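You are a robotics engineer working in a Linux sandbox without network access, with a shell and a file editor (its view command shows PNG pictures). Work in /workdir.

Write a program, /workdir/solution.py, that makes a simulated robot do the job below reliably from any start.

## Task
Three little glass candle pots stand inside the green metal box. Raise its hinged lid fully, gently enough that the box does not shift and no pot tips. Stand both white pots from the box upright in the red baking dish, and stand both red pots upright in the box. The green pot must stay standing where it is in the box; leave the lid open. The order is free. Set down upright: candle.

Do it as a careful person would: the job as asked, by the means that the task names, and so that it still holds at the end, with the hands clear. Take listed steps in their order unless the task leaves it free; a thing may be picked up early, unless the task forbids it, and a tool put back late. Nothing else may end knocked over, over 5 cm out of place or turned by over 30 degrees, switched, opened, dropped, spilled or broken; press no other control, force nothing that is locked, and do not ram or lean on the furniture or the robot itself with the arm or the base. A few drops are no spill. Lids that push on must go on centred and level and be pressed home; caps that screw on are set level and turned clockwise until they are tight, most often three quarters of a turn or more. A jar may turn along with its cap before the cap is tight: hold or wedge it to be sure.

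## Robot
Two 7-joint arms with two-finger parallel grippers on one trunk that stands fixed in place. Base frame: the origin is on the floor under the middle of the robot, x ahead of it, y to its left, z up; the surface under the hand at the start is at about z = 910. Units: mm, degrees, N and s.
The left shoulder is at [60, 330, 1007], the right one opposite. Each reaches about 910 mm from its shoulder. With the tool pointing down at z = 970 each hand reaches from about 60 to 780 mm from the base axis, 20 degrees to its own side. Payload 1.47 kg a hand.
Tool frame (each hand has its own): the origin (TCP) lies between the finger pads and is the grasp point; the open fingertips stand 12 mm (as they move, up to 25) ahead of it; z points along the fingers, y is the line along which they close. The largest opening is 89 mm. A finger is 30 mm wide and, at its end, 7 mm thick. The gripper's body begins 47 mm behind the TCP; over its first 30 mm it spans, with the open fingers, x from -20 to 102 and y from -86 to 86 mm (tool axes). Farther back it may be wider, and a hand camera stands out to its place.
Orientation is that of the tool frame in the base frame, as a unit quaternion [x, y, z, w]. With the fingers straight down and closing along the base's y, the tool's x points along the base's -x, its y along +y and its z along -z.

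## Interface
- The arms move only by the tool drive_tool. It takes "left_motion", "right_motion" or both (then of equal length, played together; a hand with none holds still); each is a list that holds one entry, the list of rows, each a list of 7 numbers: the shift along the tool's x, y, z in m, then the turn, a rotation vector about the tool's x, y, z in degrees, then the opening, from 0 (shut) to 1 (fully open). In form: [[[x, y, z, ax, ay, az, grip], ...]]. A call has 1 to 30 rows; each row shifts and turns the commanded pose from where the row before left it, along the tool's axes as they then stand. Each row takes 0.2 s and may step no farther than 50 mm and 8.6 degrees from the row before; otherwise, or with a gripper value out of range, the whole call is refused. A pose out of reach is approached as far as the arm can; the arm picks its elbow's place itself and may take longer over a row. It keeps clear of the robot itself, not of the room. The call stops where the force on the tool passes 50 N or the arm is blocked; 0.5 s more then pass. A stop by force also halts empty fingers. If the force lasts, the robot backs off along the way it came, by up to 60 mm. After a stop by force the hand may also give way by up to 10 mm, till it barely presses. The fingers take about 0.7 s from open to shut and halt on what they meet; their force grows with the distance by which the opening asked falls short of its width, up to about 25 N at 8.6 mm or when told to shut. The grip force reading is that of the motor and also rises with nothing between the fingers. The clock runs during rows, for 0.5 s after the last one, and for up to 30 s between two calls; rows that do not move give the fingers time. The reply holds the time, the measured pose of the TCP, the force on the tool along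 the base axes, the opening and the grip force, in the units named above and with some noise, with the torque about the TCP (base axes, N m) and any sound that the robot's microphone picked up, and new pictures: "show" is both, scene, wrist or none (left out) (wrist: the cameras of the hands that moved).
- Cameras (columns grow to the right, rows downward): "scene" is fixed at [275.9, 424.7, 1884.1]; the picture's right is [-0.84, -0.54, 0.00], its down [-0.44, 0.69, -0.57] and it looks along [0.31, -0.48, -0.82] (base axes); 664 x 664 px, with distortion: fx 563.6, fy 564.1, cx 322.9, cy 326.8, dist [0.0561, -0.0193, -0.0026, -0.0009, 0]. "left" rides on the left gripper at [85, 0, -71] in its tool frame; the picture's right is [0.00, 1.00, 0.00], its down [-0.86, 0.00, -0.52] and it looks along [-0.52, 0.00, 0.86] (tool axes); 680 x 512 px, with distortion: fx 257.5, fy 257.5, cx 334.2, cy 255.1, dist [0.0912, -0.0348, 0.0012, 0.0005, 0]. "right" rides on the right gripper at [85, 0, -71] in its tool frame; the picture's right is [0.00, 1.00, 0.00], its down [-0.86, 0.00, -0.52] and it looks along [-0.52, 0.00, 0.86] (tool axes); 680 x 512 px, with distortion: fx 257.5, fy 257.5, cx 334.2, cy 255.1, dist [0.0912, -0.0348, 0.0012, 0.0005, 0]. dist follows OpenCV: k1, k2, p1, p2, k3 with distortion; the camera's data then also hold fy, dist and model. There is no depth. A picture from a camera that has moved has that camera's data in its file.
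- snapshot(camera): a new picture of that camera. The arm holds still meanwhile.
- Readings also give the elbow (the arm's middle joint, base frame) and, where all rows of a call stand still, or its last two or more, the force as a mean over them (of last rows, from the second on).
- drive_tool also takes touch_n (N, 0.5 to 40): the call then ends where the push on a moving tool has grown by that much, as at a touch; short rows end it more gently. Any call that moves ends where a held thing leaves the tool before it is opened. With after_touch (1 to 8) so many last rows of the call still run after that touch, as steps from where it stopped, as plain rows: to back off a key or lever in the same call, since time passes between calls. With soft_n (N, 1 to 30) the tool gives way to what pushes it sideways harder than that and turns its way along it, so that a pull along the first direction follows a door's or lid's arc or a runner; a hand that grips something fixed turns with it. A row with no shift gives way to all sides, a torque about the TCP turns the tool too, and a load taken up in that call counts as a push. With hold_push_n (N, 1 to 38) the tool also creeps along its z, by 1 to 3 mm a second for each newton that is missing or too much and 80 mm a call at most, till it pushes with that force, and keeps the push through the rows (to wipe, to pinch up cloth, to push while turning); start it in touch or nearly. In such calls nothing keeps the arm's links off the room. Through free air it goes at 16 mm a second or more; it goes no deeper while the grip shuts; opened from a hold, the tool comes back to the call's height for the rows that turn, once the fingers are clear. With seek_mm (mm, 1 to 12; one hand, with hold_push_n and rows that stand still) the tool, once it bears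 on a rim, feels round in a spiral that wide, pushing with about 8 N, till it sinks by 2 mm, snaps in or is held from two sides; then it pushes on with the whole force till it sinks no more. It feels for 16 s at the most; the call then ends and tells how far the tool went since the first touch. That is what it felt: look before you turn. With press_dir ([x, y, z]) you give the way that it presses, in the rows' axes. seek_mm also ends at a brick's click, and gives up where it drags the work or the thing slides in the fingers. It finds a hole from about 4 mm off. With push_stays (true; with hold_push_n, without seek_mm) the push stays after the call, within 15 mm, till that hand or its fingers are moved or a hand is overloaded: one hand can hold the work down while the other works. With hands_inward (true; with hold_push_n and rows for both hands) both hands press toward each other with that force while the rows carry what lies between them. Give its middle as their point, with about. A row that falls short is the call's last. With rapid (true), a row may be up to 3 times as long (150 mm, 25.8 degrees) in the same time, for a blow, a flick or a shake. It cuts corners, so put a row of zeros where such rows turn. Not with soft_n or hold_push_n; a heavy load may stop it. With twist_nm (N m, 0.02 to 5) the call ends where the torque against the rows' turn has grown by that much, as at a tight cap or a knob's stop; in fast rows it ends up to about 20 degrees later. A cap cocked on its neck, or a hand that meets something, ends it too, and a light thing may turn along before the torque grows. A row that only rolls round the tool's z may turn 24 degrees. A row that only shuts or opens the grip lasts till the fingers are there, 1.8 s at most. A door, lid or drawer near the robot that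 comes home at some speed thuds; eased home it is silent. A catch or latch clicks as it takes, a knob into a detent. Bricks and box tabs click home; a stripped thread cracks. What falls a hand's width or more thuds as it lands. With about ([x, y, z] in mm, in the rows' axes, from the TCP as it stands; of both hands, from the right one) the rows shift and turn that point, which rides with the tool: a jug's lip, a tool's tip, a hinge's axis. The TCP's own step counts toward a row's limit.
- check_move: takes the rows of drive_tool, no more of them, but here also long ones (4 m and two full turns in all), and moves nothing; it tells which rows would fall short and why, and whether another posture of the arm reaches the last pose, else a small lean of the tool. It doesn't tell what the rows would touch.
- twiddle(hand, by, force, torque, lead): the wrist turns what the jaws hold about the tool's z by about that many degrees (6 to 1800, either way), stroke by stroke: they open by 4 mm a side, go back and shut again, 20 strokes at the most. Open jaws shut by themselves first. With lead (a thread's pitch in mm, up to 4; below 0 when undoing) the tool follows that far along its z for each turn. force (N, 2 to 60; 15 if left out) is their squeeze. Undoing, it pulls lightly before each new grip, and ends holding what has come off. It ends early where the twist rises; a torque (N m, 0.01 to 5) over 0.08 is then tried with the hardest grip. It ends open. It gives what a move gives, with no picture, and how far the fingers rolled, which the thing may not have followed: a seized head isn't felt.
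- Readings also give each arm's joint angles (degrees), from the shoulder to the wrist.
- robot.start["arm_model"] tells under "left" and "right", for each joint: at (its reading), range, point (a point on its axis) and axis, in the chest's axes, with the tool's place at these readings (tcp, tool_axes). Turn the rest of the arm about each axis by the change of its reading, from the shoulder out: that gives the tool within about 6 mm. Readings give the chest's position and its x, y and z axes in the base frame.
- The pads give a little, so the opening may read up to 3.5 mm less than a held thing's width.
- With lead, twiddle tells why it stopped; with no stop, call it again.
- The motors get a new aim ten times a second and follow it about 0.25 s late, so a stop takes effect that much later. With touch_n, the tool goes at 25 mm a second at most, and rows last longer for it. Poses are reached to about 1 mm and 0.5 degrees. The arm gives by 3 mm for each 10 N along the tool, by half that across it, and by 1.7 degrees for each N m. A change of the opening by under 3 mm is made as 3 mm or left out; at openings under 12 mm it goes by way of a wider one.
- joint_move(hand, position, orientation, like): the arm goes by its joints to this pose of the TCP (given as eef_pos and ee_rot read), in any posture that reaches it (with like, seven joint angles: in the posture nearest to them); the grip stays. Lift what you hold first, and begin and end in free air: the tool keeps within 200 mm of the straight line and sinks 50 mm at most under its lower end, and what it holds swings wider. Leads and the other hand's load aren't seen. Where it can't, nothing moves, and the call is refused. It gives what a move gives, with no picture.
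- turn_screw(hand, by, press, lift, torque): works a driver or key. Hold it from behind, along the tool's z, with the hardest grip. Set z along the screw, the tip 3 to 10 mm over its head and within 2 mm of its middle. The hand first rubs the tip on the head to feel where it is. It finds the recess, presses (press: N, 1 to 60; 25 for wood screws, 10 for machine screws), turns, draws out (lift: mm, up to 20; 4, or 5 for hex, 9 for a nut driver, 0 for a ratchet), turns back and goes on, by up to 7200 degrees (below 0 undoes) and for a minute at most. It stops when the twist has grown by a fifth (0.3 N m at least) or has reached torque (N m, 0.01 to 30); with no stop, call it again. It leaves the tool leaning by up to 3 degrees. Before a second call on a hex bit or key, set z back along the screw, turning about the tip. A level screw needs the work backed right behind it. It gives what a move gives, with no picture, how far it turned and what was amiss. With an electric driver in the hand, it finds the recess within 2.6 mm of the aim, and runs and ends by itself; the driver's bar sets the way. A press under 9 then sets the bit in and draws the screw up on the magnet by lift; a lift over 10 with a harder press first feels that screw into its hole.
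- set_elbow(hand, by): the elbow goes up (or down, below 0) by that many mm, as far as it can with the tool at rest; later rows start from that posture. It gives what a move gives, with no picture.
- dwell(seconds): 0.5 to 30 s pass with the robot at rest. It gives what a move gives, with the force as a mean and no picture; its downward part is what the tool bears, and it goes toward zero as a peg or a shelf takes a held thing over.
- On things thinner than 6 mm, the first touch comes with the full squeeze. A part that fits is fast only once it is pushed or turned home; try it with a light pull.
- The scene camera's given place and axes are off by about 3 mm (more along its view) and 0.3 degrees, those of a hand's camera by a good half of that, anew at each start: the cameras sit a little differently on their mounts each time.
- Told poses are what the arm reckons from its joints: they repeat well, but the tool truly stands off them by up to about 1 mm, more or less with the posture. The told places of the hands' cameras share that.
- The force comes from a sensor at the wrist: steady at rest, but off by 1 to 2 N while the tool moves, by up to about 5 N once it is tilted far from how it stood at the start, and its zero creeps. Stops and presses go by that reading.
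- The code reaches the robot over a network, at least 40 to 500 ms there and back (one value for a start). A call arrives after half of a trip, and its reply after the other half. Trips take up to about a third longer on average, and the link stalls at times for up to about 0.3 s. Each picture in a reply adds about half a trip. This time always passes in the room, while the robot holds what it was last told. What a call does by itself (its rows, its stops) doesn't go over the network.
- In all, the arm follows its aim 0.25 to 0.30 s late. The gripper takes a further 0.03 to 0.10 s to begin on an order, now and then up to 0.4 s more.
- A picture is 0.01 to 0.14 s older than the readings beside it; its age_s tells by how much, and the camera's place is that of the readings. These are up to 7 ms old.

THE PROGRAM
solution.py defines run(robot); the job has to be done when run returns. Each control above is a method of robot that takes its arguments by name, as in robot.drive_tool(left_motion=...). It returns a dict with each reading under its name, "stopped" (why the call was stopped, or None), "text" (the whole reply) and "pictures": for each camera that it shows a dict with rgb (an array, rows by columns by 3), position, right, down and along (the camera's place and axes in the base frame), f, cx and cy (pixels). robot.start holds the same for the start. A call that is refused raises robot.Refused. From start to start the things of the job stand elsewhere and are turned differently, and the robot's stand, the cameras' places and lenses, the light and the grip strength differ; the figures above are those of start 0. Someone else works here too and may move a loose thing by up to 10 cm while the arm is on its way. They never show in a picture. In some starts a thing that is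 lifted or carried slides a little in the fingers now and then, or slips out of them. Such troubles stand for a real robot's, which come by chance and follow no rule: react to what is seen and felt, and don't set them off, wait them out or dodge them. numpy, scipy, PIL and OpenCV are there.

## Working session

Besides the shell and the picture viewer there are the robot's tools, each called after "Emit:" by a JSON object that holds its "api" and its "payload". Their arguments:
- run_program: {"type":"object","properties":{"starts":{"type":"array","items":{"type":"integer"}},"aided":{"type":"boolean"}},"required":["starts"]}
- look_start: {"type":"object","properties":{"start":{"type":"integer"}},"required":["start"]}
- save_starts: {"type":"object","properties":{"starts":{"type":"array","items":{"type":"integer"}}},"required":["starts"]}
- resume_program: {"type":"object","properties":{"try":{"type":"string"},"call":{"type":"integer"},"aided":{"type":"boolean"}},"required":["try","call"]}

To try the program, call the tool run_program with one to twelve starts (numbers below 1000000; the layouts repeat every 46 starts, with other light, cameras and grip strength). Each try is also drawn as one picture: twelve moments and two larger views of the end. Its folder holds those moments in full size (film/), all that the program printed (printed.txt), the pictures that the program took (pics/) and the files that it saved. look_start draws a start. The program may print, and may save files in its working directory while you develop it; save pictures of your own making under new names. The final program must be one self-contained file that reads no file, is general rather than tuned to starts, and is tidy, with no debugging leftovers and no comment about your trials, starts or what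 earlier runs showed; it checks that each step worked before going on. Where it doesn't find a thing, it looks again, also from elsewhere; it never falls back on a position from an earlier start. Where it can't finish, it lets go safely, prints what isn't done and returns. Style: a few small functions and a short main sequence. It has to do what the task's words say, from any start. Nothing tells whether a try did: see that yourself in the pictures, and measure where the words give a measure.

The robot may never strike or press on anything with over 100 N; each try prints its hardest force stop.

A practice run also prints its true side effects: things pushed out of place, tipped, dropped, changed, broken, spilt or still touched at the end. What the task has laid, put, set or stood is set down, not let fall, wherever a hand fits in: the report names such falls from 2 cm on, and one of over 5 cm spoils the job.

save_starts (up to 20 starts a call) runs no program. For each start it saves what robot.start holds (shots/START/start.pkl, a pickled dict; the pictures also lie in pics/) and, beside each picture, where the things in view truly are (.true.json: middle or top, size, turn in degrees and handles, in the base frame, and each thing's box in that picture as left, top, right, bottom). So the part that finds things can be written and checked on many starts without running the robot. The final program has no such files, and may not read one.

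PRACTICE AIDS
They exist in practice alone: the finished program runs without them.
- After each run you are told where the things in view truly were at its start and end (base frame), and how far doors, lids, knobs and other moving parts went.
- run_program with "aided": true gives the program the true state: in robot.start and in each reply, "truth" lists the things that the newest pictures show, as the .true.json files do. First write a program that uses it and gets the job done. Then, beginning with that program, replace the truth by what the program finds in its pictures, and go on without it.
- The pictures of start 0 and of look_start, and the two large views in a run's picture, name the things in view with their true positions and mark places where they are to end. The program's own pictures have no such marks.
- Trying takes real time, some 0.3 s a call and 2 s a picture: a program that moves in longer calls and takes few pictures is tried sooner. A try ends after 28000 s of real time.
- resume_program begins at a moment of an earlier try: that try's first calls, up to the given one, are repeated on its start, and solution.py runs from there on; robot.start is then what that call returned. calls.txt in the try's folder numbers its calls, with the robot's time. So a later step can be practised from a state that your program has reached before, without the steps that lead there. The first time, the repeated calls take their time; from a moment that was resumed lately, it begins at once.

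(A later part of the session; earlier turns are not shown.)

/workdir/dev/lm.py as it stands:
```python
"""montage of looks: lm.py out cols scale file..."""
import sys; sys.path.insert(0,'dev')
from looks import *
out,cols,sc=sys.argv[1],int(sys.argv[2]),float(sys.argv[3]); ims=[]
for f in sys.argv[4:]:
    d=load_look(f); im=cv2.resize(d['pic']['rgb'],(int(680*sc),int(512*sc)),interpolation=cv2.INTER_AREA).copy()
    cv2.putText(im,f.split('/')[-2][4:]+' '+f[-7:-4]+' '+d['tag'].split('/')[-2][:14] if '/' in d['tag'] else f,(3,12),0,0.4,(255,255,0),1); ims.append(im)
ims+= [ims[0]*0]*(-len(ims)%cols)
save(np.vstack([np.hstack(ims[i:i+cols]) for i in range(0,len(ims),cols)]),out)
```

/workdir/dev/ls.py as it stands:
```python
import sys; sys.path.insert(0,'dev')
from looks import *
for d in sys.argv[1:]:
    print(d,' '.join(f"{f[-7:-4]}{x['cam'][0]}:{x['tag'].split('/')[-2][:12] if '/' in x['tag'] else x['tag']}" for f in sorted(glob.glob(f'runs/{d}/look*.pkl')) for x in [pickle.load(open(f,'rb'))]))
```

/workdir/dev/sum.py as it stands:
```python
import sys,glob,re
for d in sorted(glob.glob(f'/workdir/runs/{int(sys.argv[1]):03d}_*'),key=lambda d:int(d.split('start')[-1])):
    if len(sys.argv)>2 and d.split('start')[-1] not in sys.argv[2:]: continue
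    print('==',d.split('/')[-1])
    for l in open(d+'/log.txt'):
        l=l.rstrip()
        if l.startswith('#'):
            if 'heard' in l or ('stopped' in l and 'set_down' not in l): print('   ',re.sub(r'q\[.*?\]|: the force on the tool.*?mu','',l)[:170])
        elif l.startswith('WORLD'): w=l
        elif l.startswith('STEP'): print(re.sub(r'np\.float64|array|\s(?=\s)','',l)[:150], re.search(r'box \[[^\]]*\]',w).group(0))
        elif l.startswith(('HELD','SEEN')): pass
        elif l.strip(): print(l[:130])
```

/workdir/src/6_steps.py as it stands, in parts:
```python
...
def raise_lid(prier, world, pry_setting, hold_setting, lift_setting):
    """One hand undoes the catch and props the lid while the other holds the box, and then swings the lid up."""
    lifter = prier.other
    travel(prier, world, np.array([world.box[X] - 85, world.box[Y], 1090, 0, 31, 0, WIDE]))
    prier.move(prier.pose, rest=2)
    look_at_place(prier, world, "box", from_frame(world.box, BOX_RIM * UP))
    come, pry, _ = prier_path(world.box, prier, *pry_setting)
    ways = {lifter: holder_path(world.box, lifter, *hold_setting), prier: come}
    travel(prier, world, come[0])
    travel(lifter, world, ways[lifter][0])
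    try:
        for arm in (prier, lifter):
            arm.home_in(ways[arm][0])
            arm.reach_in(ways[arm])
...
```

Emit:
{"api": "run_program", "payload": {"starts": [14,1,3,4,5,7], "aided": true}}

```text
start 14: the program ran to its end; ended at 404 s after 109 calls; force stops 0; side effects: none; picture: runs/029_start14/film.png
truly, at the start (base frame, mm): cash box lid middle [746.0, 50.0, 986.0], turned to -0.0 degrees (shut 0.0, open 105.0); dish top [696.0, -270.0, 915.0], turned -157.0 degrees; votive candle middle [809.0, 392.0, 937.0], turned -105.0 degrees; votive candle middle [602.0, 125.0, 937.0], turned -70.0 degrees
truly, at the end (base frame, mm): cash box lid middle [879.0, 50.0, 1044.0], turned to 105.0 degrees (shut 0.0, open 105.0); votive candle middle [627.0, 300.0, 937.0], turned 76.0 degrees; dish top [696.0, -270.0, 915.0], turned -157.0 degrees; votive candle middle [748.0, -24.0, 941.0], turned 0.0 degrees; votive candle middle [809.0, 392.0, 937.0], turned -105.0 degrees; cash box top [749.0, 51.0, 914.0], turned -90.0 degrees; votive candle middle [602.0, 125.0, 937.0], turned -70.0 degrees; votive candle middle [749.0, 51.0, 941.0], turned 0.0 degrees; baking dish middle [696.0, -270.0, 939.0], turned -157.0 degrees
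truly, parts that move: cash box lid turns from 0 (shut) to 105 (open) degrees: -0 at the start, -0 to 105 on the way, 105 at the end; pull-out bread board slides from 0 (shut) to 300 (open) mm: 0 at the start, 0 to 0 on the way, 0 at the end; utensil drawer slides from 0 (shut) to 390 (open) mm: 0 at the start, 0 to 0 on the way, 0 at the end; blind vane four turns from 0 (shut) to 70 (open) degrees: 0 at the start, 0 to 0 on the way, 0 at the end; blind vane three turns from 0 (shut) to 70 (open) degrees: 0 at the start, 0 to 0 on the way, 0 at the end; blind vane five turns from 0 (shut) to 70 (open) degrees: 0 at the start, 0 to 0 on the way, 0 at the end; blind vane two turns from 0 (shut) to 70 (open) degrees: 0 at the start, 0 to 0 on the way, 0 at the end; blind vane one turns from 0 (shut) to 70 (open) degrees: 0 at the start, 0 to 0 on the way, 0 at the end
{'the white pot is not where it was': 4, 'LOOP': 1}

start 1: the program ran to its end; ended at 338 s after 124 calls; force stops 0; side effects: none; picture: runs/029_start1/film.png
truly, at the start (base frame, mm): cash box lid middle [648.0, -123.0, 986.0], turned to -0.0 degrees (shut 0.0, open 105.0); dish top [589.0, -375.0, 915.0], turned -7.0 degrees; votive candle middle [889.0, 230.0, 937.0], turned 26.0 degrees; votive candle middle [549.0, 292.0, 937.0], turned 12.0 degrees
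truly, at the end (base frame, mm): cash box lid middle [781.0, -123.0, 1044.0], turned to 105.0 degrees (shut 0.0, open 105.0); votive candle middle [632.0, -380.0, 942.0], turned -91.0 degrees; dish top [589.0, -375.0, 915.0], turned -7.0 degrees; votive candle middle [692.0, -208.0, 941.0], turned -1.0 degrees; votive candle middle [650.0, -49.0, 941.0], turned -51.0 degrees; cash box top [651.0, -123.0, 914.0], turned -90.0 degrees; votive candle middle [549.0, 292.0, 937.0], turned 12.0 degrees; votive candle middle [651.0, -123.0, 941.0], turned 0.0 degrees; baking dish middle [589.0, -375.0, 939.0], turned -7.0 degrees; kettle lid middle [757.0, 615.0, 1061.0], turned -160.0 degrees; cash box middle [651.0, -123.0, 936.0], turned -90.0 degrees
truly, parts that move: cash box lid turns from 0 (shut) to 105 (open) degrees: -0 at the start, -0 to 105 on the way, 105 at the end; pull-out bread board slides from 0 (shut) to 300 (open) mm: 0 at the start, 0 to 0 on the way, 0 at the end; utensil drawer slides from 0 (shut) to 390 (open) mm: 0 at the start, 0 to 0 on the way, 0 at the end; blind vane seven turns from 0 (shut) to 70 (open) degrees: 0 at the start, 0 to 0 on the way, 0 at the end; blind vane six turns from 0 (shut) to 70 (open) degrees: 0 at the start, 0 to 0 on the way, 0 at the end; blind vane eight turns from 0 (shut) to 70 (open) degrees: 0 at the start, 0 to 0 on the way, 0 at the end; blind vane five turns from 0 (shut) to 70 (open) degrees: 0 at the start, 0 to 0 on the way, 0 at the end; blind vane nine turns from 0 (shut) to 70 (open) degrees: 0 at the start, 0 to 0 on the way, 0 at the end
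{'Not done: a white pot does not stand in the dish; a red pot does not stand in the box': 1}

start 3: the program ran to its end; ended at 464 s after 175 calls; force stops 0; side effects: none; picture: runs/029_start3/film.png
truly, at the start (base frame, mm): cash box lid middle [548.0, -14.0, 986.0], turned to -0.0 degrees (shut 0.0, open 105.0); dish top [500.0, -284.0, 915.0], turned 0.0 degrees; votive candle middle [768.0, 331.0, 937.0], turned -178.0 degrees; votive candle middle [425.0, 192.0, 937.0], turned 4.0 degrees; baking dish middle [500.0, -284.0, 939.0], turned 0.0 degrees; cash box middle [550.0, -14.0, 936.0], turned -90.0 degrees
truly, at the end (base frame, mm): cash box lid middle [681.0, -15.0, 1044.0], turned to 105.0 degrees (shut 0.0, open 105.0); votive candle middle [543.0, -284.0, 942.0], turned -74.0 degrees; dish top [500.0, -284.0, 915.0], turned 0.0 degrees; votive candle middle [456.0, -285.0, 942.0], turned -78.0 degrees; votive candle middle [551.0, -88.0, 941.0], turned 131.0 degrees; cash box top [551.0, -14.0, 914.0], turned -91.0 degrees; votive candle middle [551.0, 57.0, 941.0], turned -55.0 degrees; votive candle middle [551.0, -14.0, 941.0], turned -1.0 degrees; baking dish middle [500.0, -284.0, 939.0], turned 0.0 degrees; pepper shaker middle [740.0, -284.0, 948.0], turned 0.0 degrees; kettle lid middle [657.0, 715.0, 1061.0], turned -160.0 degrees; sponge middle [735.0, -540.0, 925.0]
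truly, parts that move: cash box lid turns from 0 (shut) to 105 (open) degrees: -0 at the start, -0 to 105 on the way, 105 at the end; pull-out bread board slides from 0 (shut) to 300 (open) mm: 0 at the start, 0 to 0 on the way, 0 at the end; utensil drawer slides from 0 (shut) to 390 (open) mm: 0 at the start, 0 to 0 on the way, 0 at the end; blind vane five turns from 0 (shut) to 70 (open) degrees: 0 at the start, 0 to 0 on the way, 0 at the end; blind vane four turns from 0 (shut) to 70 (open) degrees: 0 at the start, 0 to 0 on the way, 0 at the end; blind vane six turns from 0 (shut) to 70 (open) degrees: 0 at the start, 0 to 0 on the way, 0 at the end; blind vane three turns from 0 (shut) to 70 (open) degrees: 0 at the start, 0 to 0 on the way, 0 at the end
{'Done.': 1}

start 4: the program ran to its end; ended at 388 s after 175 calls; force stops 0; side effects: none; picture: runs/029_start4/film.png
truly, at the start (base frame, mm): cash box lid middle [698.0, 0.0, 986.0], turned to -0.0 degrees (shut 0.0, open 105.0); dish top [582.0, -309.0, 915.0], turned -94.0 degrees; votive candle middle [912.0, 210.0, 937.0], turned -85.0 degrees; votive candle middle [533.0, 338.0, 937.0], turned 10.0 degrees
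truly, at the end (base frame, mm): cash box lid middle [831.0, 1.0, 1044.0], turned to 105.0 degrees (shut 0.0, open 105.0); votive candle middle [587.0, -266.0, 942.0], turned 13.0 degrees; dish top [582.0, -309.0, 915.0], turned -94.0 degrees; votive candle middle [582.0, -354.0, 942.0], turned -84.0 degrees; votive candle middle [702.0, 73.0, 941.0], turned -162.0 degrees; cash box top [701.0, -1.0, 914.0], turned -89.0 degrees; votive candle middle [709.0, -78.0, 941.0], turned -47.0 degrees; votive candle middle [701.0, -1.0, 941.0], turned 1.0 degrees; baking dish middle [582.0, -309.0, 939.0], turned -94.0 degrees
truly, parts that move: cash box lid turns from 0 (shut) to 105 (open) degrees: -0 at the start, -0 to 105 on the way, 105 at the end; pull-out bread board slides from 0 (shut) to 300 (open) mm: 0 at the start, 0 to 0 on the way, 0 at the end; utensil drawer slides from 0 (shut) to 390 (open) mm: 0 at the start, 0 to 0 on the way, 0 at the end; blind vane six turns from 0 (shut) to 70 (open) degrees: 0 at the start, 0 to 0 on the way, 0 at the end; blind vane five turns from 0 (shut) to 70 (open) degrees: 0 at the start, 0 to 0 on the way, 0 at the end; blind vane seven turns from 0 (shut) to 70 (open) degrees: 0 at the start, 0 to 0 on the way, 0 at the end; blind vane four turns from 0 (shut) to 70 (open) degrees: 0 at the start, 0 to 0 on the way, 0 at the end; blind vane eight turns from 0 (shut) to 70 (open) degrees: 0 at the start, 0 to 0 on the way, 0 at the end
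{'Done.': 1}

start 5: the program ran to its end; ended at 479 s after 169 calls; force stops 0; side effects: votive is still touched; picture: runs/029_start5/film.png
truly, at the start (base frame, mm): cash box lid middle [548.0, -133.0, 986.0], turned to -0.0 degrees (shut 0.0, open 105.0); dish top [506.0, -363.0, 915.0], turned 2.0 degrees; votive candle middle [751.0, 289.0, 937.0], turned 45.0 degrees; votive candle middle [373.0, 181.0, 937.0], turned -119.0 degrees; baking dish middle [506.0, -363.0, 939.0], turned 2.0 degrees; cash box middle [550.0, -133.0, 936.0], turned -90.0 degrees
truly, at the end (base frame, mm): cash box lid middle [682.0, -132.0, 1044.0], turned to 105.0 degrees (shut 0.0, open 105.0); votive candle middle [553.0, -379.0, 942.0], turned -94.0 degrees; dish top [508.0, -380.0, 915.0], turned 2.0 degrees; votive candle middle [596.0, -205.0, 941.0], turned -1.0 degrees; votive candle middle [436.0, 382.0, 1227.0], turned 34.0 degrees; cash box top [552.0, -133.0, 914.0], turned -89.0 degrees; votive candle middle [373.0, 181.0, 937.0], turned -119.0 degrees; votive candle middle [552.0, -133.0, 941.0], turned 1.0 degrees; baking dish middle [508.0, -380.0, 939.0], turned 2.0 degrees; kettle lid middle [657.0, 615.0, 1061.0], turned -160.0 degrees; stove kettle middle [670.0, 620.0, 1038.0], turned -160.0 degrees; cash box middle [552.0, -133.0, 936.0], turned -89.0 degrees; pepper shaker middle [740.0, -403.0, 948.0], turned 0.0 degrees
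truly, parts that move: cash box lid turns from 0 (shut) to 105 (open) degrees: -0 at the start, -0 to 105 on the way, 105 at the end; blind vane seven turns from 0 (shut) to 70 (open) degrees: 0 at the start, 0 to 0 on the way, 0 at the end; blind vane eight turns from 0 (shut) to 70 (open) degrees: 0 at the start, 0 to 0 on the way, 0 at the end; blind vane six turns from 0 (shut) to 70 (open) degrees: 0 at the start, 0 to 0 on the way, 0 at the end; blind vane nine turns from 0 (shut) to 70 (open) degrees: 0 at the start, 0 to 0 on the way, 0 at the end; blind vane five turns from 0 (shut) to 70 (open) degrees: 0 at the start, 0 to 0 on the way, 0 at the end
{'the red pot is not in the fingers': 1, 'the red pot did not come to stand': 4, 'LOOP': 1}

start 7: the program ran to its end; ended at 430 s after 172 calls; force stops 0; side effects: none; picture: runs/029_start7/film.png
truly, at the start (base frame, mm): cash box lid middle [583.0, 50.0, 986.0], turned to -0.0 degrees (shut 0.0, open 105.0); dish top [407.0, -212.0, 915.0], turned 175.0 degrees; votive candle middle [747.0, 438.0, 937.0], turned -131.0 degrees; votive candle middle [391.0, 222.0, 937.0], turned -116.0 degrees; baking dish middle [407.0, -212.0, 939.0], turned 175.0 degrees; cash box middle [585.0, 50.0, 936.0], turned -90.0 degrees
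truly, at the end (base frame, mm): cash box lid middle [717.0, 51.0, 1044.0], turned to 105.0 degrees (shut 0.0, open 105.0); votive candle middle [357.0, -211.0, 942.0], turned -68.0 degrees; dish top [407.0, -212.0, 915.0], turned 175.0 degrees; votive candle middle [447.0, -217.0, 942.0], turned -73.0 degrees; votive candle middle [589.0, -22.0, 941.0], turned 177.0 degrees; cash box top [587.0, 50.0, 914.0], turned -89.0 degrees; votive candle middle [589.0, 122.0, 941.0], turned -179.0 degrees; votive candle middle [587.0, 50.0, 941.0], turned 1.0 degrees; baking dish middle [407.0, -212.0, 939.0], turned 175.0 degrees; kettle lid middle [657.0, 715.0, 1061.0], turned -160.0 degrees; sponge middle [735.0, -540.0, 925.0]
truly, parts that move: cash box lid turns from 0 (shut) to 105 (open) degrees: -0 at the start, -0 to 105 on the way, 105 at the end; pull-out bread board slides from 0 (shut) to 300 (open) mm: 0 at the start, 0 to 0 on the way, 0 at the end; utensil drawer slides from 0 (shut) to 390 (open) mm: 0 at the start, 0 to 0 on the way, 0 at the end; blind vane six turns from 0 (shut) to 70 (open) degrees: 0 at the start, 0 to 0 on the way, 0 at the end; blind vane five turns from 0 (shut) to 70 (open) degrees: 0 at the start, 0 to 0 on the way, 0 at the end; blind vane seven turns from 0 (shut) to 70 (open) degrees: 0 at the start, 0 to 0 on the way, 0 at the end; blind vane four turns from 0 (shut) to 70 (open) degrees: 0 at the start, 0 to 0 on the way, 0 at the end; blind vane eight turns from 0 (shut) to 70 (open) degrees: 0 at the start, 0 to 0 on the way, 0 at the end
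{'Not done: a white pot does not stand in the dish': 1}
```

```bash
cd /workdir; python dev/sum.py 29 14 1 5 7 | sed 's/ box \[.*//'; grep SEEN runs/029_start14/log.txt | tail -2; grep WORLD runs/029_start14/log.txt | tail -1; grep WORLD runs/029_start7/log.txt | tail -3 | cut -c60-;  grep WORLD runs/029_start5/log.txt | tail -1 | cut -c1-400; grep -B7 -m1 "did not come to stand" runs/029_start5/log.txt | cut -c1-250
```

```text
== 029_start1
STEP raise_lid left (30,) (-58, -72, 52) (-6, 43, 52, 100) 16s
STEP carry right white[648. -46. 914.] 14 [86. 14.] dish 13s
STEP carry left red[892. 233. 910.] 54 [-27. 54.] (10, 250) 19s
STEP carry left red[660. 130. 910.] 22 [-18. 22.] box 11s
Not done: a white pot does not stand in the dish; a red pot does not stand in the box
END
== 029_start5
STEP shove_dish right [ 512. -445. 968.] 1s
STEP raise_lid left (30,) (-58, -88, 52) (-6, 43, 52, 100) 13s
STEP carry right white[553. -58. 914.] 14 [89. 14.] dish 14s
STEP carry left red[756. 287. 910.] 14 [-4. 14.] box 13s
    #110 315s carry/take_up/rise/back_out l [ 736.   287.5 1009.1] F[-0.1, 0.2, 1.0] g38.1/0  stopped in row 8 (left hand): the held thing left the tool; the comman
the red pot is not in the fingers
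STEP carry left red[764. 296. 910.] 14 [-3. 14.] box 13s
the red pot did not come to stand
STEP set_down left box 0s
the red pot did not come to stand
STEP set_down left box 0s
the red pot did not come to stand
STEP set_down left box 0s
the red pot did not come to stand
LOOP
END
== 029_start7
STEP carry left red[390. 224. 910.] 6 [-18. 6.] (10, 250) 16s
STEP raise_lid left (30,) (-58, -55, 52) (-6, 25, 52, 100) 13s
STEP carry right white[588. -30. 914.] 14 [90. 14.] dish 2s
STEP carry right white[587. 124. 914.] 14 [91. 14.] dish 1s
STEP carry left red[749. 440. 910.] 14 [-31. 14.] box 9s
STEP carry left red[598. 297. 910.] 6 [-4. 6.] box 6s
Not done: a white pot does not stand in the dish
END
== 029_start14
STEP raise_lid right (36,) (-58, -55, 52) (-26, 34, 34, 100) 18s
STEP carry left white[750. 121. 914.] 22 [-77. 22.] (-130, 250) 38s
STEP carry left white[458. 362. 930.] 62 [ 86. -22.] (-130, 250) 46s
the white pot is not where it was
STEP carry left white[458. 362. 930.] 62 [ 86. -22.] (-130, 250) 49s
the white pot is not where it was
STEP carry left white[459. 362. 930.] 62 [ 87. -22.] (-130, 250) 46s
the white pot is not where it was
STEP carry left white[458. 362. 930.] 62 [ 87. -22.] (-130, 250) 46s
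the white pot is not where it was
LOOP
END
SEEN [(0.67, 'white', array([  7.8, -10.5]), 0.04)]
SEEN [(0.66, 'white', array([  7.9, -11.5]), 0.04)]
WORLD box [751.4  48.3  -0.9] lid 105.0 dish [ 694.3 -270.7   22.8] wall 968.0 [('red', [601.0, 120.0, 910.0], ''), ('green', [749.0, 44.5, 914.0], ''), ('white', [747.0, -31.0, 914.0], ''), ('red', [811.5, 389.0, 910.0], ''), ('white', [458.1, 362.2, 929.5], array([0.1, 1. , 0.1]))] []
   -5.4] wall 872.0 [('green', [587.5, 46.5, 914.0], ''), ('red', [598.0, 297.0, 910.0], ''), ('white', [449.5, -220.0, 915.0], ''), ('red', [749.0, 440.0, 910.0], ''), ('white', [785.5, 362.1, 929.5], array([-0. ,  1. ,  0.1]))] []
   -5.6] wall 872.0 [('green', [588.0, 49.5, 914.0], ''), ('red', [591.0, -24.5, 914.0], ''), ('white', [450.0, -220.0, 915.0], ''), ('red', [598.5, 297.0, 910.0], ''), ('white', [785.0, 362.6, 929.5], array([0. , 1. , 0.1]))] []
   -5.5] wall 872.0 [('red', [590.0, 121.0, 914.0], ''), ('red', [590.5, -24.5, 914.0], ''), ('white', [450.0, -220.0, 915.0], ''), ('green', [587.5, 47.0, 914.0], ''), ('white', [785.5, 363.6, 929.5], array([0. , 1. , 0.1]))] []
WORLD box [ 553.9 -135.4    0.3] lid 105.0 dish [ 510.  -379.3    1.6] wall 874.0 [('white', [555.0, -378.5, 915.0], ''), ('white', [598.0, -204.5, 914.0], ''), ('green', [554.5, -133.5, 914.0], ''), ('red', [373.5, 180.5, 910.0], '')] []
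#128 369s carry/take_up l [760.2 297.4 944.5] F[-0.2, -0.1, 0.9] g48.9/26 q[ 10  38 -11  73   8  56  -4]    
#129 373s carry/take_up/rise/back_out l [ 715.2  297.2 1039.4] F[-0.1, 0.1, -0.1] g47.2/22 q[ 12  25 -12  76   6  65  -3]    
#130 378s carry/set_down/travel l [ 553.4  -62.6 1041.5] F[-0.1, -0.2, 0.0] g45.9/24 q[ 29  22   8  79   7  68 -44]    
#131 379s carry/set_down l [ 553.4  -62.3 1041.6] F[-0.1, -0.2, 0.1] g45.9/24 q[ 29  22   8  79   7  68 -44]    
#133 382s carry/set_down l [552.  -61.9 997.1] F[-0.2, -0.4, -0.1] g45.9/24 q[ 29  22   8  86   7  61 -45]    
#135 390s carry/set_down l [552.  -60.8 940.1] F[-0.3, -0.5, 0.3] g45.9/23 q[ 28  24   9  93   7  53 -46]    
#136 393s carry/set_down/rise/back_out l [ 551.7  -60.8 1043.3] F[-0.2, -0.3, -0.2] g45.9/24 q[ 28  22   9  79   6  68 -44]    
the red pot did not come to stand
```

```bash
cd /workdir; python dev/ls.py 029_start14 | sed 's/survey/s/g'; python dev/ls.py 029_start5 | sed 's/survey/s/g; s/look_at_//g'
```

```text
029_start14 001l:s 002r:s 003r:look_at_plac 004l:s 005r:s 006l:look_at_pot 007l:look_at_pot 008l:look_at_pot 009l:s 010r:s 011l:look_at_pot 012l:s 013r:s 014l:look_at_pot 015l:s 016r:s 017l:look_at_pot 018l:s 019r:s 020l:look_at_pot 021l:s 022r:s
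029_start5 001l:s 002r:s 003l:s 004l:s 005r:s 006l:s 007l:plac 008l:s 009r:s 010l:s 011r:pot 012r:pot 013r:pot 014r:plac 015r:plac 016l:s 017r:s 018l:s 019l:pot 020l:pot 021l:pot 022l:s 023r:s 024l:s 025l:pot 026l:pot 027l:pot 028l:plac 029l:plac 030l:s 031r:s 032l:plac 033l:plac 034l:s 035r:s 036l:plac 037l:plac 038l:s 039r:s 040l:plac 041l:plac 042l:s 043r:s
```

```bash
cd /workdir; python dev/lm.py pics/m1.png 2 1 runs/029_start14/look0{09,10}.pkl runs/029_start5/look0{27,29}.pkl $(ls runs/029_start7/look*.pkl | tail -2)
```

```text
(no output)
```

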